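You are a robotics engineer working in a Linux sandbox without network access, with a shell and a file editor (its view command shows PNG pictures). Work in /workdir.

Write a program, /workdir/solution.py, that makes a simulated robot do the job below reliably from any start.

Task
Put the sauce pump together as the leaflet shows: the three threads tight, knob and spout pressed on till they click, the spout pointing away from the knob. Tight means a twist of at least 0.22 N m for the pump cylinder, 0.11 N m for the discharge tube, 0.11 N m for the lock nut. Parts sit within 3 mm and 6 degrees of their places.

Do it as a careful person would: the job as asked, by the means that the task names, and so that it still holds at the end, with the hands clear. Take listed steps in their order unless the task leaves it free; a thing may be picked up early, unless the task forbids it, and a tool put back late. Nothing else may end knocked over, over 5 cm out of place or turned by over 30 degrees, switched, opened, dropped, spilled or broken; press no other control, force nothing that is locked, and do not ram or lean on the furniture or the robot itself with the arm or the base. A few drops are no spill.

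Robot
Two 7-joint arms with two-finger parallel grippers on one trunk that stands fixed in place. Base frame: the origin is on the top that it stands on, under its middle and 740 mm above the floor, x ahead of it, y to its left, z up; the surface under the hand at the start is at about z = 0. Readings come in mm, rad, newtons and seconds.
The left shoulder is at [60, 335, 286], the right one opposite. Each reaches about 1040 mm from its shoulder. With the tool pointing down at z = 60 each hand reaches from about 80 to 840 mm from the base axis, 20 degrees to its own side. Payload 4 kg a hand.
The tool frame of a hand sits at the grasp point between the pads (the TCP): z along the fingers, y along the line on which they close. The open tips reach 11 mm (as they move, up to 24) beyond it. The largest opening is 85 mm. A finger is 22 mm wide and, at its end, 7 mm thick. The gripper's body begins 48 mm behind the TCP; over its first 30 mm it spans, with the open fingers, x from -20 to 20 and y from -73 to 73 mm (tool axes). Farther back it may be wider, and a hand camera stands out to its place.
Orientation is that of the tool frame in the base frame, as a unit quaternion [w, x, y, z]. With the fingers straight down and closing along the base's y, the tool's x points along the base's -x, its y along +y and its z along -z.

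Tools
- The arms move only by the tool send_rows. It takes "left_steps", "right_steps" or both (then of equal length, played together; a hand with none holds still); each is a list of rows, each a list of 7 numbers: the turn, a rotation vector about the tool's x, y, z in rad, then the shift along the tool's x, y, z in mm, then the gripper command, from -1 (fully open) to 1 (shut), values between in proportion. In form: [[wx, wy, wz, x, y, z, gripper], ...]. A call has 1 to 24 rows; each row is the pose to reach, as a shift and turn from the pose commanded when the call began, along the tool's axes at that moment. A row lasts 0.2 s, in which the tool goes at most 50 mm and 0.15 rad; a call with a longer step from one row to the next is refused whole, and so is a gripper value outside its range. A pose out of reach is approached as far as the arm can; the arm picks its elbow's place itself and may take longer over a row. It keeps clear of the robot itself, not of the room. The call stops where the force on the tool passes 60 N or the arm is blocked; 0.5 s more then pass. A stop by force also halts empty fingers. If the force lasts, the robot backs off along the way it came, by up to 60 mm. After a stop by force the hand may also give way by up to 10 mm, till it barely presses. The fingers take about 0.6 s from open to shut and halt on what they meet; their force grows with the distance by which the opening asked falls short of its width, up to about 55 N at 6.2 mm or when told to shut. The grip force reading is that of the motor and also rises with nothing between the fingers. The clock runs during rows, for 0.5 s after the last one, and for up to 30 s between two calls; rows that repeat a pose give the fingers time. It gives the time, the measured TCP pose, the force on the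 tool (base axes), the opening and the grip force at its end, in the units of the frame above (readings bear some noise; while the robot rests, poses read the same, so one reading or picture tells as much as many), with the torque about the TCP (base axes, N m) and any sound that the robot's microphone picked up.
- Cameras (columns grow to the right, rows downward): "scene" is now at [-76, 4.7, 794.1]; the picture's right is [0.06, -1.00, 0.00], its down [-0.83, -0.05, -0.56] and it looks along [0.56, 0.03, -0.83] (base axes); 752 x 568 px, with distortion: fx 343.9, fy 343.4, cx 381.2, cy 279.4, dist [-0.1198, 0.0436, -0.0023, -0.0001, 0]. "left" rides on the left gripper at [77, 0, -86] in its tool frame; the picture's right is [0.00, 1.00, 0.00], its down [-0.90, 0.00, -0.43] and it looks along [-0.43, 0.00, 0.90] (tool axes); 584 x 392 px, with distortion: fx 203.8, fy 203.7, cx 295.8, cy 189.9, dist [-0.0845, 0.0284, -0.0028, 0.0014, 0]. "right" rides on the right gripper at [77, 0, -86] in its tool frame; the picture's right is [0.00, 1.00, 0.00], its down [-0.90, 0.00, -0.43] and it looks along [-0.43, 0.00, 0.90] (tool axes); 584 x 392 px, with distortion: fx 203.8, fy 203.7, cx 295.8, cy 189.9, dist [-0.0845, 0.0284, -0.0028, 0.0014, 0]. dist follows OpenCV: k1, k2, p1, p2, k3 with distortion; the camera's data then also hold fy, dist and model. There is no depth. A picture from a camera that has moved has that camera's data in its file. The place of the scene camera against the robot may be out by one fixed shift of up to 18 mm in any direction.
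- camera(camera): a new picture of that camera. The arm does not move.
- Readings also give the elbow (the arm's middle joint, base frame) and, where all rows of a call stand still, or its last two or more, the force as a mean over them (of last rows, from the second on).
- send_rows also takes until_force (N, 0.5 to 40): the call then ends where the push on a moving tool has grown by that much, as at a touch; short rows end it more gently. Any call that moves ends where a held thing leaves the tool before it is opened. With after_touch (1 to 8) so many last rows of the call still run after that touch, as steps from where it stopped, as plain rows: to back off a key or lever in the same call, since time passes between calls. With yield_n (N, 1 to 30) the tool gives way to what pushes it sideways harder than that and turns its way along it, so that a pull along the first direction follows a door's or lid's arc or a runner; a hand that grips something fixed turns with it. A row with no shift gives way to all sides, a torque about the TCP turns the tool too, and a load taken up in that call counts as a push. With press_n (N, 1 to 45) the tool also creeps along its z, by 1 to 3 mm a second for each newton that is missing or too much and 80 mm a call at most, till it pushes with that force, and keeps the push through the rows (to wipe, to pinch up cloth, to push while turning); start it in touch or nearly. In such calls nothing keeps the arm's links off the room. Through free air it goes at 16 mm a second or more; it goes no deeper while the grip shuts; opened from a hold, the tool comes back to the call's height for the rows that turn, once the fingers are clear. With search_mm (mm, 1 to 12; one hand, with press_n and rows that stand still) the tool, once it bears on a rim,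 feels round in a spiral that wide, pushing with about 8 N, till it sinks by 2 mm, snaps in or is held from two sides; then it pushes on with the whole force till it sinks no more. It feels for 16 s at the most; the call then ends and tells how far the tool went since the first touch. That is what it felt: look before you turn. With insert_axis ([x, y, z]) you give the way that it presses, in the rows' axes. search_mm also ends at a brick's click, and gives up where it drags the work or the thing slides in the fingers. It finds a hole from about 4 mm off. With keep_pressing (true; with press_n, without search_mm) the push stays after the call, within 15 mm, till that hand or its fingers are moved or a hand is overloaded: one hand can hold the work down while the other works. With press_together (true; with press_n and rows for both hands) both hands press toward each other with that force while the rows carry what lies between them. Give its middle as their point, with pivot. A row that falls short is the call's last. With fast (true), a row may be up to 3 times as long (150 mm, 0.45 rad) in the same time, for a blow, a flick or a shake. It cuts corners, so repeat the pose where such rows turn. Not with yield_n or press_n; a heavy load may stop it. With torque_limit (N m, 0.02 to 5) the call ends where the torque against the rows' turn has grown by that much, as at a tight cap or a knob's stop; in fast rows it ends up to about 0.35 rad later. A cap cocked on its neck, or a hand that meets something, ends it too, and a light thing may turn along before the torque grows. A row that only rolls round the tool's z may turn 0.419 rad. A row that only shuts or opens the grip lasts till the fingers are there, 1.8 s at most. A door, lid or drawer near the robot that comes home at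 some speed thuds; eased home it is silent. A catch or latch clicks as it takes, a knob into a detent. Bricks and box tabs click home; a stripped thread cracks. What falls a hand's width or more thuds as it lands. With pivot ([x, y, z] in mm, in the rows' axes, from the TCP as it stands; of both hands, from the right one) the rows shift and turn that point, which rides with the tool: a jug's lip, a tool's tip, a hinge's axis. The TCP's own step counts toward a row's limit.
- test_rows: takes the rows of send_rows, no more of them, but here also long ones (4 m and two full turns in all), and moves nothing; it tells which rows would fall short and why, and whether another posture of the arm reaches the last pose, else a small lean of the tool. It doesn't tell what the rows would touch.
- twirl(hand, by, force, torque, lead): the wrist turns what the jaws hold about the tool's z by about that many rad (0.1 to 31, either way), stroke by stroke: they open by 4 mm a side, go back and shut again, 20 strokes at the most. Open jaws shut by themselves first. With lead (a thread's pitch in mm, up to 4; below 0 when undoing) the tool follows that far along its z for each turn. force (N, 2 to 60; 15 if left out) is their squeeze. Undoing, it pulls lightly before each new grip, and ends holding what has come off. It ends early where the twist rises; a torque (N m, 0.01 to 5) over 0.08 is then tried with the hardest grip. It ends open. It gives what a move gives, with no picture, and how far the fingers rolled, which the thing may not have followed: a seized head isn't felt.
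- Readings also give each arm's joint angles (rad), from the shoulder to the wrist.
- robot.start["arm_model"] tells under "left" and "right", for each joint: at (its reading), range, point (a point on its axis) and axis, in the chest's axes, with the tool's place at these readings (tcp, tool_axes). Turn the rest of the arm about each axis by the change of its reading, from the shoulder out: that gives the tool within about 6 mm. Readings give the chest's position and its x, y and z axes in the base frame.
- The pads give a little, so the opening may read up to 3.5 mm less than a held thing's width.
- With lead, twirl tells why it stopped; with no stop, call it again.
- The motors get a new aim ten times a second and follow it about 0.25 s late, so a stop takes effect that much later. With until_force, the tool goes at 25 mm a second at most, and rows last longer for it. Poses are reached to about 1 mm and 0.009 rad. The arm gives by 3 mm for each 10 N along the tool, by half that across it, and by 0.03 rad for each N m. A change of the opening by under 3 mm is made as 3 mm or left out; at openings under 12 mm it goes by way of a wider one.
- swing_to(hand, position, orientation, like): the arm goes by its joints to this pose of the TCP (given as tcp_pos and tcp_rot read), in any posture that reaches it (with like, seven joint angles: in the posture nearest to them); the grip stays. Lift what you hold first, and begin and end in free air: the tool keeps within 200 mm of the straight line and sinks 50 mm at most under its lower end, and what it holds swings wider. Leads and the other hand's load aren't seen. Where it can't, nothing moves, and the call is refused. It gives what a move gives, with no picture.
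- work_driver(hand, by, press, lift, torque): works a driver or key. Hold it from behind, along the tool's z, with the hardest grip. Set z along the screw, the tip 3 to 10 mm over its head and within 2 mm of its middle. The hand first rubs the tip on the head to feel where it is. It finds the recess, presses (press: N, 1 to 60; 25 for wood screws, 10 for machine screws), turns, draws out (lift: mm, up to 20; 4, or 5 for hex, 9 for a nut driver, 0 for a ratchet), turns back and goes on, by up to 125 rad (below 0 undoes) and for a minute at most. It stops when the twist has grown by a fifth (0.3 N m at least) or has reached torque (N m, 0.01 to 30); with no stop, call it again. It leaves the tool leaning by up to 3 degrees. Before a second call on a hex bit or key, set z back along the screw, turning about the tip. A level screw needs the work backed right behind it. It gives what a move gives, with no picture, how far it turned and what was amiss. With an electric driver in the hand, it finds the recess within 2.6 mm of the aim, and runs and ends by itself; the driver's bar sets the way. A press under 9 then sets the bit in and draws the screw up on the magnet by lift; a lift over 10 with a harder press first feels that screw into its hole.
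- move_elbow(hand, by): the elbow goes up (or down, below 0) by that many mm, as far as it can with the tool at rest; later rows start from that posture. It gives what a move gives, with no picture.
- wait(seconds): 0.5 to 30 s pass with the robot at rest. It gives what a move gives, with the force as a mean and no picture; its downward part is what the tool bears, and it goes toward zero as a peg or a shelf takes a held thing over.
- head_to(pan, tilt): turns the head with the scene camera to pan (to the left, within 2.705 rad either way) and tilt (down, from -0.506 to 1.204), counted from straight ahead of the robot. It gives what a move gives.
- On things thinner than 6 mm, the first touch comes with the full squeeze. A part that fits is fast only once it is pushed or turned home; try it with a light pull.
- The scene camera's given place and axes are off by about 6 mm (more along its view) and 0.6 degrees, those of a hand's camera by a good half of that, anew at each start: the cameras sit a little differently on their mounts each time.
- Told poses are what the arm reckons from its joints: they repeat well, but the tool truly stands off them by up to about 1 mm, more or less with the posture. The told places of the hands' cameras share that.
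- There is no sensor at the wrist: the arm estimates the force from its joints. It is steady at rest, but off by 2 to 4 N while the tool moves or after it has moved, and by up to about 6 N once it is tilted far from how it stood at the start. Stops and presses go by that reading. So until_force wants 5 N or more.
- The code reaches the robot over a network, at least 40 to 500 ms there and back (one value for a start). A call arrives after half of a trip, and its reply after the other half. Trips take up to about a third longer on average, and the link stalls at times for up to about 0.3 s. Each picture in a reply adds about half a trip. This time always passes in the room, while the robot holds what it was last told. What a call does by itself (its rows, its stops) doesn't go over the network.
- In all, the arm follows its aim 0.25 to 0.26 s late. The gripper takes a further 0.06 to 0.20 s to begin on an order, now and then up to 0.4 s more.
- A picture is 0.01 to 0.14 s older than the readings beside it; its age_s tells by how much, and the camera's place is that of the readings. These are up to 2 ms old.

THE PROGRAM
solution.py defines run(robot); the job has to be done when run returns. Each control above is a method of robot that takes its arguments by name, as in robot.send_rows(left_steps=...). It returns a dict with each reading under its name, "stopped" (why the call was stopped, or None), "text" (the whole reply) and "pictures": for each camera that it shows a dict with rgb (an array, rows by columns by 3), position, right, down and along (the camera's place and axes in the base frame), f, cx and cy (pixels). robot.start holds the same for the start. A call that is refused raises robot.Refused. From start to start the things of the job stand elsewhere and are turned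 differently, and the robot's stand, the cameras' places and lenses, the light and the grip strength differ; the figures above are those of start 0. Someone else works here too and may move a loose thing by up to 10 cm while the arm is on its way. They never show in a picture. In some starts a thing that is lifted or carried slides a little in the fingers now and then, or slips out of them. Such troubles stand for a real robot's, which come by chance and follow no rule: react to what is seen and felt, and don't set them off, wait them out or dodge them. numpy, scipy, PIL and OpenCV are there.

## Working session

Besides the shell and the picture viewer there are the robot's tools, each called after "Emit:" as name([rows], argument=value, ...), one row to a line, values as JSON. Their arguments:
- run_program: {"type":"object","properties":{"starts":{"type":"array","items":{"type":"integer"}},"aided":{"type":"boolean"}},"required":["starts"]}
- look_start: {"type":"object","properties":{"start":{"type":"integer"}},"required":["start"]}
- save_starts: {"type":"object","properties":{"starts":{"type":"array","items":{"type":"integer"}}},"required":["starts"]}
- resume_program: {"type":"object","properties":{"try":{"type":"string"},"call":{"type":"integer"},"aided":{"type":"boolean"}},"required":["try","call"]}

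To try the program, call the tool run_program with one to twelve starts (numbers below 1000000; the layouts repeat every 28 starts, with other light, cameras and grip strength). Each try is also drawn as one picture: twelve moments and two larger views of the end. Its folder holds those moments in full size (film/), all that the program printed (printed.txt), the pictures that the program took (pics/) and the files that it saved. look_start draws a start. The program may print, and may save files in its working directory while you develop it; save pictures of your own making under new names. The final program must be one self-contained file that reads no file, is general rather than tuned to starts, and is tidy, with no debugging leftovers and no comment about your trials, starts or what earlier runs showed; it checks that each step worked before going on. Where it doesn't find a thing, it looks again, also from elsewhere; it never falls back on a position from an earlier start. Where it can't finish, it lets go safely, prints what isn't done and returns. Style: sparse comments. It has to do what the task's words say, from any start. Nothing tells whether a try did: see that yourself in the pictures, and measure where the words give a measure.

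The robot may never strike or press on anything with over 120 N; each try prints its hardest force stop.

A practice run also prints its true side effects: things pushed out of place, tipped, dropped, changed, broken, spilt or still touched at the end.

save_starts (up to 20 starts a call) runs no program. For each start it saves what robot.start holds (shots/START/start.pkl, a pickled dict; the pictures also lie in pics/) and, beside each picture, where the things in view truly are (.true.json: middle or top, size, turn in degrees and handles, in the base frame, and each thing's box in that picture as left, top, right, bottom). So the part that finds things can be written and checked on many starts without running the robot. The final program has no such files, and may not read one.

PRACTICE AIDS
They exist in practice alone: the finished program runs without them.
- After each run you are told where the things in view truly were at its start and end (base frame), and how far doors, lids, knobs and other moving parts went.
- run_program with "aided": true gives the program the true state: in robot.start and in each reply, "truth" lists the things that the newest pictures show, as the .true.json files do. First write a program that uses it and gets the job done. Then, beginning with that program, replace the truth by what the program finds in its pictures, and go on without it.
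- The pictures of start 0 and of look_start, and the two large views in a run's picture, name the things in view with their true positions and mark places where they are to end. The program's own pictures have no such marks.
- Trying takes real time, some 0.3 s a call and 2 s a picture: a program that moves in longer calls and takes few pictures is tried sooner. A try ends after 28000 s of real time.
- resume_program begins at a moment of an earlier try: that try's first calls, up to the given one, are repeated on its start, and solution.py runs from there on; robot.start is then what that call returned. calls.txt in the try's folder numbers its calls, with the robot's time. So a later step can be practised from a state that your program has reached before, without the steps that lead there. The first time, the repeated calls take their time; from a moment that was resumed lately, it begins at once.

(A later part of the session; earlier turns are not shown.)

```bash
cd /workdir && wc -l src/*.py && cat src/k_steps.py
```

```text
    80 src/a_base.py
    77 src/b_kin.py
   111 src/c_collide.py
   238 src/d_arm.py
   118 src/e_shapes.py
   247 src/f_vision.py
   184 src/g_parts.py
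   193 src/h_search.py
   210 src/i_bench.py
   251 src/j_handling.py
   425 src/k_steps.py
  2134 total
TURN = 2 * np.pi
BOSS_TOP, PLATE_TOP, CYLINDER_TOP, TUBE_TOP, ROD_TOP = 38.0, 121.0, 116.0, 161.0, 218.5
NUDGES = 1.1 * np.array([(0, 0, 0), (1, 0, 0), (-1, 0, 0), (0, 1, 0), (0, -1, 0), (2, 0, 0), (-2, 0, 0),
                         (1, 1, 0), (-1, -1, 0), (1, -1, 0), (-1, 1, 0), (3, 0, 0), (-3, 0, 0)])


def rolls(T, angle, step):
    return [T @ roll(a) for a in np.linspace(0, angle, int(abs(angle) / step) + 2)[1:]]


def rolled(before, after):
    return (rotvec((inverse(before) @ after)[:3, :3])[2] + 0.1) % TURN - 0.1


class Assembler(Handler):
    """Mounts the parts. The pump's frame lies under the body's middle, with x toward the small port."""

    def mounted(self):
        return [part for part in self.parts.values() if part.seat is not None]

    def pump(self):
        return sum((part.shape.moved(part.seat) for part in self.mounted()), Shape())

    def place_pump(self, T):
        for part in self.mounted():
            part.T = T @ part.seat

    def clutter(self):
        return [solid for part in self.loose() if part.T is not None for solid in part.solids()]

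    def sight_pump(self, views):
        """Measures where the pump stands. Gives how far that is from where it was thought to be."""
        shape, before, clutter = self.pump(), self.body.T, self.clutter()

        def best(starts):
            T, _ = max((fit(shape, T, views, freedom((4, 4, 0), (0, 0, 0.05)), clutter, tries=200) for T in starts),
                       key=lambda f: f[1])
            return fit(shape, T, views, freedom((1, 1, 0), (0, 0, 0.01)), clutter)

        def around(T):
            return [T] + [T @ motion(np.r_[0, 0, 0, 0, 0, turn], u * EX) for turn in (-0.1, -0.25, 0.12) for u in (BIG_PORT, SMALL_PORT)]

        T, self.support = best(around(before))
        if self.support < 0.48:
            middle = apply(inverse(self.board), before[:3, 3])[:2]
            finds = Search(views, self.board, self.fixtures + clutter, middle - 130, middle + 130).proposals(self.body, 3)
            far, support = best([T] + [F @ roll(turn) for F in finds for turn in (0, np.pi)])
            far, support = best(around(far))
            if support > max(self.support + 0.08, 0.35):
                T, self.support = far, support
        plate = self.parts["bridge plate"]
        if plate.seat is not None:  # it has some play, so it only hides the rest
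            shape = sum((p.shape.moved(p.seat) for p in self.mounted() if p is not plate), Shape(solids=plate.solids(plate.seat)))
            T, _ = fit(shape, T, views, freedom((1.5, 1.5, 0), (0, 0, 0.02)), clutter)
        self.place_pump(T)
        return gap(before, T)[0]

    def hover(self, arm, seat, mouth):
        """Pictures of the held part and the mouth that it is to enter; the last one is taken as the hand will stand."""
        part = arm.part
        aside = -EX * (np.hypot(*part.skin[:, :2].T).max() + 8) if part.round else EY * np.copysign(52, arm.held[1, 0])
        for _ in range(3):
            T = shifted(self.body.T @ seat, UP * (mouth - seat[2, 3]))
            tool = self.tool_for(arm, T)
            views = self.study(arm, shifted(tool, 18 * UP), T[:3, 3], [tool], aside)
            if not views:
                raise Trouble(f"the {arm.name} hand can't get at the pump")
            self.check_grip(arm)
            if self.sight_pump(views) < 8:
                return views
        raise Trouble("the pump's place is uncertain")

    def sight_mouth(self, views, u, mouth):
        """How far the mouth seems off its place; the rod can lean."""
        near = self.pump().around(np.array([u, 0, mouth]), 30.0)
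        T, support = fit(near, self.body.T, views, freedom((1.2, 1.2, 0)), self.clutter())
        return (T[:3, 3] - self.body.T[:3, 3]) * (support > 0.3)

    def probe(self, arm, entry, depth):
        """Lowers the held part gently from just over the entry pose. Gives how far it got below that."""
        stopped = arm.move(arm.aimed_at(shifted(entry, 2.0 * UP)), shift=2.5, until_force=7.0)
        if not stopped:
            arm.settle(shifted(entry, 2.0 * UP), 0.25, 4)
            stopped = arm.move(shifted(arm.aim, -UP * (min(depth, 4.0) + 3.5)), shift=1.2, until_force=5.5)
        if not stopped and depth > 4:
            arm.move(shifted(arm.aim, -UP * (depth - 4)), shift=3.0, until_force=7.0)
        return entry[2, 3] - arm.T[2, 3]

    def feel_in(self, arm, entry, depth, nudges, confirm=None):
        """Tries the entry pose and spots round it till the held part goes in. Else it ends over the entry."""
        level = axes_from(UP, np.cross(entry[:3, 1], UP))
        for nudge in nudges:
            sunk = self.probe(arm, shifted(entry, level @ nudge), depth)
            if sunk > min(depth - 5.5 if confirm else 0.6 * depth, 3.5) and (done := confirm(arm) if confirm else True):
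                return done
            if not arm.touched and sunk < 1.0 and depth > 3:
                arm.held, entry, arm.touched = shifted(arm.held, arm.T[2, :3] * sunk), shifted(entry, -sunk * UP), True
            arm.move(shifted(arm.T, UP * max(entry[2, 3] + 3 - arm.T[2, 3], 3.0)), shift=8.0)
            self.check_grip(arm)
        return False

    def insert(self, arm, seat, mouth, depth, confirm=None):
        """Lowers the held part till its end is `depth` past the mouth, or till it stops well inside."""
        for nudges in (NUDGES[:5], NUDGES, 1.6 * NUDGES):
            views = self.hover(arm, seat, mouth)
            self.measure_held(arm, views)
            off = self.sight_mouth(views, seat[0, 3], mouth)
            entry = shifted(self.tool_for(arm, self.body.T @ seat), UP * (mouth - seat[2, 3]) + off)
            arm.move(shifted(entry, 14 * UP), shift=15.0)
            if done := self.feel_in(arm, entry, depth, nudges, confirm):
                return done
            arm.move(shifted(arm.aim, 17 * UP), shift=8.0)
        raise Trouble(f"the {arm.part.name} would not go into its place")

    def turning_room(self, arm, solids):
        """How far the open hand can roll back and forth."""
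        angles = np.arange(0, 6.5, 0.1)
        spheres, room = hand_spheres(min(FULLY_OPEN, arm.gripped + 9)), []
        for sign in (-1, 1):
            path = np.array([arm.T @ roll(sign * a) for a in angles])
            q, reached = arm.track(path)
            blocked = ~reached
            for space, least in ((clearance(carried(spheres, path), solids), 4.0), (clearance(arm.links(q), solids), 25.0),
                                 (100 * arm.kin.margin(q), 25.0)):
                blocked |= space < min(least, space[0] - 0.5)
            room.append(angles[max(np.argmax(np.r_[blocked, True]) - 1, 0)])
        return room

    def holds_fast(self, arm):
        """Tries the held part with a light pull."""
        arm.move(shifted(arm.T, UP))
        rest, height, force = arm.aim, arm.T[2, 3], arm.force[2]
        arm.move(shifted(rest, 4 * UP), shift=1.5)
        pull = (force - arm.force[2] + 2.5 * (height + 4 - arm.T[2, 3])) / 2
        arm.move(shifted(rest, -UP), shift=1.5)
        return pull > 3.0

    def stroke(self, arm, angle):
        """Turns the held part while pressing the pump onto the board. Tells whether the twist stopped it."""
        return arm.send(rolls(arm.aim, angle, 0.25), torque_limit=0.35, press_n=14.0, keep_pressing=True)

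    def ease_off(self, arm):
        arm.move(shifted(arm.aim, UP * max(0.0, arm.force[2]) / 2.8), shift=4.0)

    def start_thread(self, arm):
        """Gives the part a first turn. Tells by how much, if the thread has taken it."""
        angle = float(np.clip(self.turning_room(arm, self.solids())[1] - 0.1, 0.3, 2.0))
        self.stroke(arm, angle)
        self.ease_off(arm)
        return angle * self.holds_fast(arm)

    def grip_anew(self, arm, place, solids):
        """Opens, rolls back and grips again. Gives the angle that the hand can turn from there."""
        arm.grip(arm.gripped + 9)
        arm.aim = arm.T
        upright = pose(place, axes_from(-UP, arm.T[:3, 0]))
        arm.move(shifted(upright, 3 * UP))
        arm.lift_elbow(40.0)
        back, forth = self.turning_room(arm, solids)
        back = min(back, max(0.0, 5.9 - forth), 3.2)
        arm.send(rolls(arm.aim, -back, 0.4))
        arm.move(arm.aimed_at(upright @ roll(-back)))
        arm.settle(upright @ roll(-back), 0.6, 2)
        arm.grip(0.0)
        if abs(arm.width - arm.gripped) > 3:
            raise Trouble(f"the fingers have lost the {arm.part.name}")
        return back + forth

    def tighten(self, arm, steps, enough, press):
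        """Turns on by small steps. Tells whether the twist, which reads noisily, has surely become enough."""
        twists = []
        for _ in range(steps):
            arm.send(rolls(arm.aim, 0.045, 0.1), press_n=press, keep_pressing=True)
            twists.append(arm.reading("torque")[2])
            if any(np.mean(twists[-n:]) > enough + 0.04 + 0.22 / np.sqrt(n) for n in range(2, len(twists) + 1)):
                return True
        return False

    def screw(self, arm, pitch, turns, needed, turned):
        """Turns the held part down its thread, stroke by stroke, till it is tight."""
        others, idle, stiff = self.solids(), [0.08], False
        top = np.r_[(arm.T @ arm.held)[:2, 3], arm.T[2, 3] + 1]
        room = self.turning_room(arm, others)[1]
        for _ in range(45):
            start, left, tight = arm.T, (turns - turned) * TURN, False
            if left > 0.5 and room > 0.3 and not stiff:
                stiff = self.stroke(arm, min(room - 0.1, left - 0.3, 5.9)) or arm.reading("torque")[2] > 0.33
                idle += [] if stiff else [arm.reading("torque")[2]]
                room, left = room - rolled(start, arm.T), left - rolled(start, arm.T)
            if (stiff or left <= 0.5) and room > 0.8:
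                tight = self.tighten(arm, min(int(room / 0.045) - 2, 14 if left > 0.5 else 30), needed + np.median(idle),
                                     7 + 45 * needed)
                stiff = False
            turned += rolled(start, arm.T) / TURN
            self.ease_off(arm)
            if tight:
                return
            if turned > turns + 1.5:
                break
            room = self.grip_anew(arm, top - UP * pitch * min(turned, turns), others)
        raise Trouble(f"the {arm.part.name} did not come tight")

    def clicked(self):
        return any(re.search("click|snap", sound) for sound in self.heard)

    def push(self, arm, lowest, limit):
        """Pushes straight down by small steps till something clicks, or to the height or the force given."""
        start = arm.T[:2, 3]
        while arm.T[2, 3] > lowest and arm.force[2] < limit and not self.clicked():
            if arm.move(shifted(arm.aim, np.r_[0.7 * (start - arm.T[:2, 3]), -2.0]), shift=1.0):
                break
        self.ease_off(arm)

    def press_home(self, part):
        """Presses a part down with the finger tips: on the knob's top, or on the shoulder of the spout's socket."""
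        opening, height = (0.0, part.height) if part.round else (12.5, 24.0)
        tools = np.array([pose(apply(part.T, UP * (height + finger_reach(opening))), self.body.T[:3, :3] @ rot(UP * turn) @ TOOL_DOWN)
                          for turn in (SPINS if part.round else (0, np.pi))])
        tools = tools[clearance(carried(hand_spheres(30.0), tools), self.things(part)) > 3]
        costs = np.array([arm.effort(tools, self.solids()) for arm in self.arms.values()])
        if not np.isfinite(costs).any():
            raise Trouble(f"no hand can press the {part.name}")
        hand, k = np.unravel_index(costs.argmin(), costs.shape)
        arm, tool = self.arms[HANDS[hand]], tools[k]
        self.make_way(arm)
        arm.grip(30.0)
        arm.travel(shifted(tool, 50 * UP), self.solids(), [tool])
        arm.move(arm.aimed_at(shifted(tool, 20 * UP)))
        arm.settle(shifted(tool, 20 * UP))
        arm.grip(opening)
        arm.move(shifted(arm.aim, -22 * UP), shift=2.0, until_force=7.0)
        self.push(arm, tool[2, 3] - 4, 53.0)
        arm.move(shifted(arm.T, 4 * UP))
        arm.grip(30.0)
        arm.move(shifted(arm.aim, 45 * UP))
        self.last = arm

    def pick(self, part, u, z):
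        """Fetches the part. Gives the arm and the seat on the pump, spun to suit that hand."""
        arm, seat = self.fetch(part, self.body.T @ pose((u, 0, z)))
        return arm, pose((u, 0, z), self.body.T[:3, :3].T @ seat[:3, :3])

    def take_hold(self, part):
        """Grips a part that is on the pump."""
        off = self.inspect(part)[1]
        part.T = shifted(part.T, UP * max(0.0, off[2, 3] - 1)) @ roll(0.0 if part.round else rotvec(off[:3, :3])[2])
        plan = self.plan(part, part.grasps(True), [(part.T, 0.0)])[1]
        if not plan:
            raise Trouble(f"no hand can take the {part.name}")
        arm, way, part.T, _ = plan
        self.make_way(arm)
        self.close_on(arm, part, way)
        part.seat = None
        return arm

    def release(self, arm, u, z):
        part, self.last = arm.part, arm
        self.let_go(arm)
        part.seat = pose((u, 0, z))
        self.released.add(part.name)
        self.place_pump(self.body.T)

    def inspect(self, part):
        """Looks at a part on the pump. Tells whether it is there, and gives its pose as seen from its seat."""
        top, arm = apply(part.T, UP * part.height), self.last
        self.make_way(arm)
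        views = self.study(arm, pose(top + 45 * UP, axes_from(-UP, arm.T[:3, 0])), top, aside=-25 * EX)
        seat, part.seat, part.T = part.seat, None, None
        self.sight_pump(views)
        others, found = self.things(part), []
        for rise in (0.0, 4.0, 9.0, -10.0)[:3 + (part.name == "second collar")]:
            T, support = fit(part.shape, shifted(self.body.T @ seat, rise * UP), views,
                             freedom((0.6, 0.6, 1.5), (0.02, 0.02, 0.02 if part.round else 0.06)), others, layer=part.layer, tries=150)
            found.append((support / part.usual - 0.01 * max(rise, 0), T))
        likeness, T = max(found, key=lambda f: f[0])
        likeness = max((likeness + tint(part, T, views, others)) / 2, 0.0 if isinstance(part, Ball) else likeness)
        part.seat = seat
        self.place_pump(self.body.T)
        off = inverse(part.T) @ T
        self.likeness = likeness
        return likeness > ALIKE and off[2, 3] > -6, off

    def drop_in(self, part, u, z, mouth, low=None):
        """Lowers a part to its seat, or to `low` where the fingers can go no deeper."""
        if part.seat is None:
            arm, seat = self.pick(part, u, low or z)
            self.insert(arm, seat, mouth, mouth - seat[2, 3] - 1.5 * bool(low))
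            self.release(arm, u, z)
        self.check(part)

    def steer_down(self, part, u, z, mouth, low):
        """Takes a part down the rod, then steers it over the tube (the plate) or into the plate's hole (the bush)."""
        if part.seat is None:
            arm, seat = self.pick(part, u, low)
            self.insert(arm, seat, ROD_TOP, ROD_TOP - mouth - 9)
        else:
            arm = self.take_hold(part)
            arm.move(shifted(arm.T, UP * max(4.0, self.body.T[2, 3] + mouth + 4 - (arm.T @ arm.held)[2, 3])), shift=4.0)
        T = arm.T @ arm.held
        place = np.r_[T[:2, 3], self.body.T[2, 3] + mouth]
        if part.round:
            plate = self.parts["bridge plate"]
            seen, _ = fit(plate.shape, plate.T, [arm.picture()], freedom((1, 1, 0), (0, 0, 0.015)), self.things(plate))
            place = apply(seen, (u, 0, plate.height))
        entered = self.feel_in(arm, self.tool_for(arm, pose(place, T[:3, :3])), mouth - low, NUDGES)
        self.release(arm, u, z)
        if self.check(part)[2, 3] > 2.2 or not entered:
            raise Trouble(f"the {part.name} would not go down to its seat")

    def screw_on(self, part, u, z, mouth, pitch, turns, needed):
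        if part.seat is None:
            arm, seat = self.pick(part, u, z + pitch * turns)
            turned = self.insert(arm, seat, mouth, mouth - seat[2, 3] + 1, self.start_thread) / TURN
        else:
            arm, turned = self.take_hold(part), 0.0
        try:
            self.screw(arm, pitch, turns, needed, turned)
        finally:
            self.release(arm, u, z)
        self.check(part)

    def press_on(self, part, u, z, mouth):
        if part.seat is None:
            arm, seat = self.pick(part, u, z)
            self.heard.clear()
            self.insert(arm, seat, mouth, 6.0)
            self.push(arm, self.tool_for(arm, self.body.T @ seat)[2, 3] - 3, 26.0)
            self.release(arm, u, z)
        if not self.clicked():
            self.check(part)
            self.press_home(part)
        if not self.clicked():
            print(f"no click was heard from the {part.name}, though it was pressed as hard as it may be")
        askew = rotvec(self.check(part)[:3, :3])[2]
        if not part.round and abs(askew) > 0.08:
            arm = self.take_hold(part)
            arm.move(motion(np.r_[0, 0, 0, 0, 0, -askew], (arm.T @ arm.held)[:3, 3]) @ arm.aim, turn=0.03)
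            self.release(arm, u, z)

    def steps(self):
        """The leaflet's steps: part, means, place along the pump, height of the seat, and what the means needs."""
        return [("white ball", self.drop_in, BIG_PORT, 26.0, BOSS_TOP, 35.5),
                ("blue ball", self.drop_in, SMALL_PORT, 26.0, BOSS_TOP, 35.5),
                ("seal", self.drop_in, BIG_PORT, 26.0, BOSS_TOP, 31.5),
                ("cylinder", self.screw_on, BIG_PORT, 31.0, BOSS_TOP, 2.0, 3, 0.22),
                ("discharge tube", self.screw_on, SMALL_PORT, 26.0, BOSS_TOP, 2.0, 3, 0.11),
                ("plunger", self.drop_in, BIG_PORT, 50.0, CYLINDER_TOP),
                ("bridge plate", self.steer_down, 0.0, 116.0, TUBE_TOP, 116.0),
                ("lock nut", self.screw_on, SMALL_PORT, 121.0, TUBE_TOP, 1.5, 6, 0.11),
                ("guide bush", self.steer_down, BIG_PORT, 116.0, PLATE_TOP, 118.5),
                ("first collar", self.drop_in, BIG_PORT, 131.0, ROD_TOP, 153.0),
                ("second collar", self.drop_in, BIG_PORT, 141.0, ROD_TOP, 153.0),
                ("spring", self.drop_in, BIG_PORT, 151.0, ROD_TOP, 153.0),
                ("washer", self.drop_in, BIG_PORT, 201.0, ROD_TOP, 204.0),
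                ("knob", self.press_on, BIG_PORT, 208.5, ROD_TOP),
                ("spout", self.press_on, SMALL_PORT, 143.0, TUBE_TOP)]

    def check(self, part):
        """Makes sure that a part let go on the pump is there and has not fallen elsewhere. Gives its pose from its seat."""
        there, off = self.inspect(part)
        if not there:
            near, part.seat, part.T = part.centre * (1, 1, 0), None, None
            self.locate(part, near)
            raise Trouble(f"the {part.name} is not on the pump")
        return off

    def look_for_dropped(self, arm, u, z):
        part = arm.part
        near = apply(arm.T @ arm.held, part.middle) * (1, 1, 0)
        if norm(near[:2] - apply(self.body.T, (u, 0, 0))[:2]) < 30:
            self.release(arm, u, z)
            self.heard.clear()
            self.check(part)
        else:
            self.let_go(arm)
            part.T = None
            self.locate(part, near)

    def carry_out(self, name, step, u, z, *how):
        part, trouble = self.parts[name], None
        for _ in range(8):
            try:
                for arm in self.arms.values():
                    if arm.part and isinstance(trouble, Dropped):
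                        self.look_for_dropped(arm, u, z)
                    elif arm.part:
                        self.set_aside(arm)
                if isinstance(trouble, Missing) and part.name in self.released:
                    print(f"the {name} is hard to see on the pump, but lies nowhere else")
                    part.seat = pose((u, 0, z))
                    return self.place_pump(self.body.T)
                if trouble and not isinstance(trouble, Dropped) and part.seat is None and part.T is not None:
                    self.look_again(part)
                return step(part, u, z, *how)
            except (Trouble, Dropped, self.robot.Refused) as raised:
                trouble = raised
                print(f"{name}: {trouble}")
        raise Trouble(f"the {name} could not be mounted")

    def stand_clear(self):
        for arm in self.arms.values():
            try:
                if arm.part:
                    self.set_aside(arm)
            except (Trouble, Dropped, self.robot.Refused):
                self.let_go(arm)
            try:
                arm.travel(PARKING[arm.name], self.solids())
            except (Trouble, self.robot.Refused) as trouble:
                print(trouble)


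def run(robot):
    bench = Assembler(robot)
    steps = bench.steps()
    try:
        bench.get_bearings()
        while steps:
            bench.carry_out(*steps[0])
            steps.pop(0)
        print("The pump is put together.")
    except (Trouble, robot.Refused, ValueError, IndexError) as trouble:
        print(f"Stopped: {trouble}. Not done: {', '.join(step[0] for step in steps)}.")
    if bench.fixtures:
        bench.stand_clear()
```

```bash
cd /workdir && cat src/j_handling.py
```

```text
SLACK, LIFT, DROP = 12.0, 30.0, 4.0
DEPTH_TRUST = 0.5  # a single camera tells distance poorly


class Handler(Bench):
    """Picks parts up, turns them the right way up and puts them down."""

    def chances(self, arm, part, T, ways):
        """For the part at T, per way of holding it: the cost and the part's pose, spun about its axis if it is round."""
        top = np.arctan2(T[2, 1], T[2, 0]) if abs(T[2, 2]) < 0.98 else 0.0
        spins = np.array([T @ roll(top + a) for a in part.spins] if part.round else [T])
        tools = spins[None] @ np.array([way[0] for way in ways])[:, None]
        costs = np.where((tools[..., 2, 2] < 0.03) & (np.abs(tools[..., 2, 1]) < 0.75), 0.0, np.inf)
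        costs += 1.5 * np.abs(tools[..., 2, 1]) + 0.8 * (1 + tools[..., 2, 2]) ** 2
        things, own, widths = self.things(part), part.solids(T), np.array([way[1] for way in ways])
        for width in set(widths):
            shut, wide = hand_spheres(width), hand_spheres(min(FULLY_OPEN, width + SLACK))
            for spheres, back, up, solids, least in (
                    (shut, 0, 0, self.surfaces(), 1.0), (shut, 0, 0, own, -0.6), (shut, 0, 0, things, 1.0),
                    (wide, 0, 0, self.surfaces(), 1.0), (wide, 0, 0, things, 1.0), (wide, 25, 0, things + own, 2.0),
                    (wide, 50, 0, things + own, 3.0), (shut, 0, 15, things, 1.5), (shut, 0, LIFT, things, 3.0)):
                live = np.isfinite(costs) & (widths == width)[:, None]
                room = clearance(carried(spheres, pose(up * UP) @ tools[live] @ pose((0, 0, -back))), solids, 8.0)
                costs[live] += np.where(room < least, np.inf, 0.2 * (8 - room) * (solids is things))
        live = np.isfinite(costs)
        costs[live] += np.maximum(*(arm.effort(tools[live] @ pose((0, 0, -back)), self.solids(part)) for back in (0, 50)))
        return costs.min(axis=1), spins[costs.argmin(axis=1)]

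    def plan(self, part, ways, places):
        """The cheapest arm, way, pose of the part now and pose at one of the (pose, cost) places; None if there is none."""
        best = (np.inf, None)
        for arm, now in [(arm, T) for arm in self.arms.values() for T in part.same_poses(part.T)]:
            first, starts = self.chances(arm, part, now, ways)
            first += [way[2] + 2.0 * self.failures.get((part.name, arm.name, way[0].tobytes()), 0) for way in ways]
            first += 0.5 * (gap(arm.T, PARKING[arm.name])[0] < 30)
            for T, extra in places:
                usable = np.flatnonzero(first + extra < best[0])
                if len(usable):
                    second, ends = self.chances(arm, part, T, [ways[k] for k in usable])
                    total = first[usable] + second + extra
                    k = total.argmin()
                    if total[k] < best[0]:
                        best = (total[k], (arm, ways[usable[k]], starts[usable[k]], ends[k]))
        return best

    def free_spots(self, part, count=3):
        """Places on the board with the most room round them."""
        grid = np.array([(u, v, BOARD_TOP) for u in range(-240, 241, 12) for v in range(-150, 61, 12)], float)
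        points = apply(self.board, grid)
        room = np.full(len(grid), 75.0)
        for solid in self.things(part):
            tall = max(solid.T[2, 3] + solid.half[-1] - 40, 0)
            room = np.minimum(room, solid.distance(points + 3 * UP) - min(0.25 * tall, 30))
        worth, spots = room - 0.04 * np.abs(grid[:, 0] - 40) + 0.05 * grid[:, 1], []
        for _ in range(count):
            k = worth.argmax()
            spots.append((points[k], (75 - room[k]) / 30))
            worth[np.linalg.norm(points - points[k], axis=1) < 70] = -np.inf
        return spots

    def put_down_places(self, part, rests, turns):
        places = [(resting(part, rot(UP * turn) @ rest, spot + DROP * UP), cost)
                  for spot, cost in self.free_spots(part) for rest in rests for turn in turns]
        room = clearance(carried(np.pad(part.skin, ((0, 0), (0, 1))), np.array([T for T, _ in places])), self.things(part))
        return [place for place, space in zip(places, room) if space > 6]

    def next_move(self, part, seat):
        """How to take the part: to its seat if that can be done well, else to a spot where it rests better."""
        direct = self.plan(part, part.grasps(True), [(seat, 0.0)])
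        if direct[0] < 7.0:
            return direct[1], True
        ways = part.grasps(False)
        for rests, turns in part.layings():
            places = self.put_down_places(part, rests, turns)
            if not part.round or abs(rests[0][2, 2]) < 0.4:
                places = [(T, cost + self.cost_after(part, self.fallen(part, T), seat)) for T, cost in places]
            cost, plan = self.plan(part, ways, places)
            if plan and (direct[1] is None or (cost < direct[0] + 4 and not self.moved.get(part.name))):
                return plan, False
        if direct[1] is None:
            raise Trouble(f"no hand can take the {part.name}")
        return direct[1], True

    def cost_after(self, part, T, seat):
        """What the next move would cost with the part put down at T."""
        before, part.T = part.T, T
        if part.round:
            cost = self.plan(part, part.grasps(False), self.put_down_places(part, part.rests()[:1], [0.0])[:1])[0]
        else:
            cost = self.plan(part, part.grasps(True), [(seat, 0.0)])[0]
        part.T = before
        return cost

    def fallen(self, part, T):
        """How the part comes to rest when it is let go at T, just over the board."""
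        axes = axes_from(UP, T[:3, 0]) if part.round and T[2, 2] > 0.7 else T[:3, :3]
        return resting(part, axes, np.r_[apply(T, part.middle)[:2], self.board[2, 3] + BOARD_TOP])

    def levelled(self, part):
        """The part's pose, set level on what bears it if it plainly stands there."""
        if part.T[2, 2] < 0.95:
            return part.T
        T = pose(axes=axes_from(UP, part.T[:3, 0]))
        T = shifted(T, part.centre - apply(T, part.middle))
        at_home = part.home is not None and norm(T[:3, 3] - (self.board @ part.home)[:3, 3]) < 4
        space = T[2, 3] - (self.board @ part.home)[2, 3] if at_home else hover(part, T, self.board)
        foot = apply(inverse(self.board) @ T, part.skin[part.skin[:, 2] < 1])
        borne = (np.abs(foot[:, :2] - BOARD_MIDDLE) < BOARD_HALF).all(axis=1).mean()
        plain = part.T[2, 2] > 0.995 or (part.size < 25 and borne in (0, 1))
        return shifted(T, -space * UP) if plain and abs(space) < 2.5 else part.T

    def examine(self, part, views):
        """Measures a loose part in close views. Tells whether all is still much as it was thought to be."""
        before, others = part.T, self.things(part)
        found = settle_on(part, before, views, others, 3.0, self.board)
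        if (part.size < 25 and part.home is None) or found[1] < 0.7:
            found = try_rests(part, found, views, others, self.board)
        if found[1] < 0.8:
            found = polish(part, found, views, others, 12, self.board)
        gone, centre = self.recheck(views, part), part.centre
        part.T = settle_on(part, found[0], views, others, 1.0, self.board)[0] if found[1] > ALIKE - 0.13 else None
        if part.T is None:
            self.mistaken.append((part, centre))
            gone.append(centre)
        for point in gone[-1:]:
            self.search_around(views, point)
        self.locate(part, centre)
        part.T = self.levelled(part)
        if part.round:
            part.T = part.T @ pose(axes=axes_from(UP, part.T[:3, :3].T @ before[:3, 0]))
        far, turned = gap(before @ pose(part.middle), part.T @ pose(part.middle))
        return not gone and far < 5 and turned < 0.15

    def take(self, arm, part, way):
        """Grips the part and lifts it. Tells whether it did, or found things changed first."""
        grip, width, _ = way
        self.make_way(arm)
        arm.grip(FULLY_OPEN if width > 40 else 70.0)
        tool = part.T @ grip
        views = self.study(arm, tool @ pose((0, 0, -50)), part.centre, [tool, shifted(tool, LIFT * UP)])
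        if not views:
            raise Trouble(f"the {arm.name} hand can't get at the {part.name}")
        if not self.examine(part, views):
            return False
        self.close_on(arm, part, way)
        arm.move(shifted(arm.aim, LIFT * UP), shift=8.0)
        self.check_grip(arm)
        return True

    def off_ground(self, tool, width):
        """The tool's pose, raised if the fingers would touch the board or the table."""
        return shifted(tool, UP * max(0.0, 1.2 - clearance(carried(hand_spheres(width), tool[None]), self.surfaces())[0]))

    def close_on(self, arm, part, way):
        grip, width, _ = way
        tool = self.off_ground(part.T @ grip, width)
        arm.opening = min(FULLY_OPEN, width + SLACK)
        arm.travel(tool @ pose((0, 0, -45)), self.solids(), [tool, shifted(tool, LIFT * UP)])
        if arm.move(tool, shift=8.0, until_force=12.0):
            arm.move(tool @ pose((0, 0, -50)))
            raise Trouble(f"the fingers met something at the {part.name}")
        arm.settle(tool, 0.6, 2)
        arm.grip(max(0.0, width - part.squeeze))
        held = inverse(arm.T) @ part.T
        held[1, 3] -= apply(held @ grip, UP * (finger_reach(width) - 5))[1]
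        arm.part, arm.held, arm.gripped, arm.touched, part.T = part, held, arm.width, False, None
        self.released.discard(part.name)
        if not -5.0 < arm.width - width < 2.5 or (width > part.squeeze + 1 and arm.width < width - part.squeeze - 0.5):
            self.let_go(arm)
            raise Trouble(f"the fingers missed the {part.name}")

    def check_grip(self, arm):
        if arm.width < arm.gripped - 1.5:
            raise Dropped(f"the {arm.part.name} slipped from the fingers")

    def let_go(self, arm):
        """Opens the hand and draws it back."""
        part = arm.part
        part.T, arm.part = arm.T @ arm.held, None
        arm.grip(min(FULLY_OPEN, arm.gripped + SLACK + 2))
        arm.aim = arm.T
        arm.move(arm.aim @ pose((0, 0, -50)), shift=15.0)

    def measure_held(self, arm, views):
        """Finds how the part sits between the fingers. It may have slid downward."""
        part, views = arm.part, [view.in_hand() for view in views]
        pivot = apply(inverse(arm.held), (0, 0, finger_reach(arm.width) - 7))
        down = axes_from(-arm.T[2, :3] * (1, 0, 1))
        turns = np.array([0.01, 0.03, 0.01]) * (not isinstance(part, Ball))
        spin = freedom(0, (0, 0, 0.04 * isinstance(part, Spout)), arm.held[:3, :3])
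        free = np.hstack([freedom((0.9, 0.9, 0.15), axes=down), freedom(0, turns), spin])
        T, support = fit(part.shape, arm.held, views, free, pivot=pivot, layer=part.layer)
        deeper = (T[:3, 3] - arm.held[:3, 3]) @ down[:, 0]
        found = (shifted(T, -(1 - DEPTH_TRUST) * deeper * down[:, 0]), support)
        for slid in (3.0, 8.0):
            free = np.hstack([freedom((0.25, 0.8, 3.0), axes=down), freedom(0, turns * (1, 2, 1))])
            T, support = fit(part.shape, shifted(arm.held, slid * down[:, 2]), views, free, pivot=pivot, layer=part.layer)
            if support > found[1] + 0.04 and (apply(T, part.middle) - apply(arm.held, part.middle)) @ down[:, 2] > 1.5:
                found, arm.touched = (T, support), False
        arm.held = found[0]
        return found[1]

    def tool_for(self, arm, T):
        """The tool's pose that brings the held part to T; a round part may be spun about its axis."""
        return T @ inverse(arm.held)

    def put_down(self, arm, T):
        part, tool = arm.part, self.tool_for(arm, T)
        arm.travel(shifted(tool, LIFT * UP), self.solids(), [tool, tool @ pose((0, 0, -50))])
        self.check_grip(arm)
        self.measure_held(arm, [arm.picture()])
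        tool = self.off_ground(self.tool_for(arm, shifted(T, -(DROP + 0.3) * UP)), arm.gripped)
        arm.move(shifted(tool, 6 * UP), shift=10.0)
        arm.move(arm.aimed_at(tool), shift=1.6, until_force=8.0)
        self.let_go(arm)
        part.T = self.fallen(part, T)
        self.moved[part.name] = True

    def fetch(self, part, seat):
        """Gets the part into a hand that can mount it. Gives the arm, and the seat's pose spun to suit that hand."""
        for _ in range(8):
            self.locate(part)
            (arm, way, part.T, end), final = self.next_move(part, seat)
            key = (part.name, arm.name, way[0].tobytes())
            self.failures[key] = self.failures.get(key, 0) + 1
            taken = self.take(arm, part, way)
            self.failures[key] -= 1
            if taken and final:
                return arm, end
            if taken:
                self.put_down(arm, end)
        raise Trouble(f"the {part.name} could not be brought into the hand")

    def set_aside(self, arm):
        """Puts the held part down at a free spot, lying or standing as it is held."""
        part = arm.part
        now = (arm.T @ arm.held)[:3, :3]
        rests = [axes_from(rest[:, 2], now[:, 0]) if part.round and abs(rest[2, 2]) > 0.99 else rest for rest in part.rests()]
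        places = [(T @ roll(spin), cost) for T, cost in self.put_down_places(part, rests, SPINS[::2])
                  for spin in (SPINS[::4] if part.round and abs(T[2, 2]) < 0.99 else (0,))]
        tools = np.array([self.tool_for(arm, T) for T, _ in places])
        costs = arm.effort(tools, self.solids()) + [cost + gap(arm.T, T)[1] for (_, cost), T in zip(places, tools)]
        costs[clearance(carried(hand_spheres(min(FULLY_OPEN, arm.gripped + SLACK + 2)), tools), self.solids()) < 1] = np.inf
        if not np.isfinite(costs.min()):
            raise Trouble(f"there is no room to put the {part.name} down")
        self.put_down(arm, places[costs.argmin()][0])

    def look_again(self, part):
        """Finds a loose part anew, from above."""
        near, part.T = part.centre * (1, 1, 0), None
        self.locate(part, near)
```

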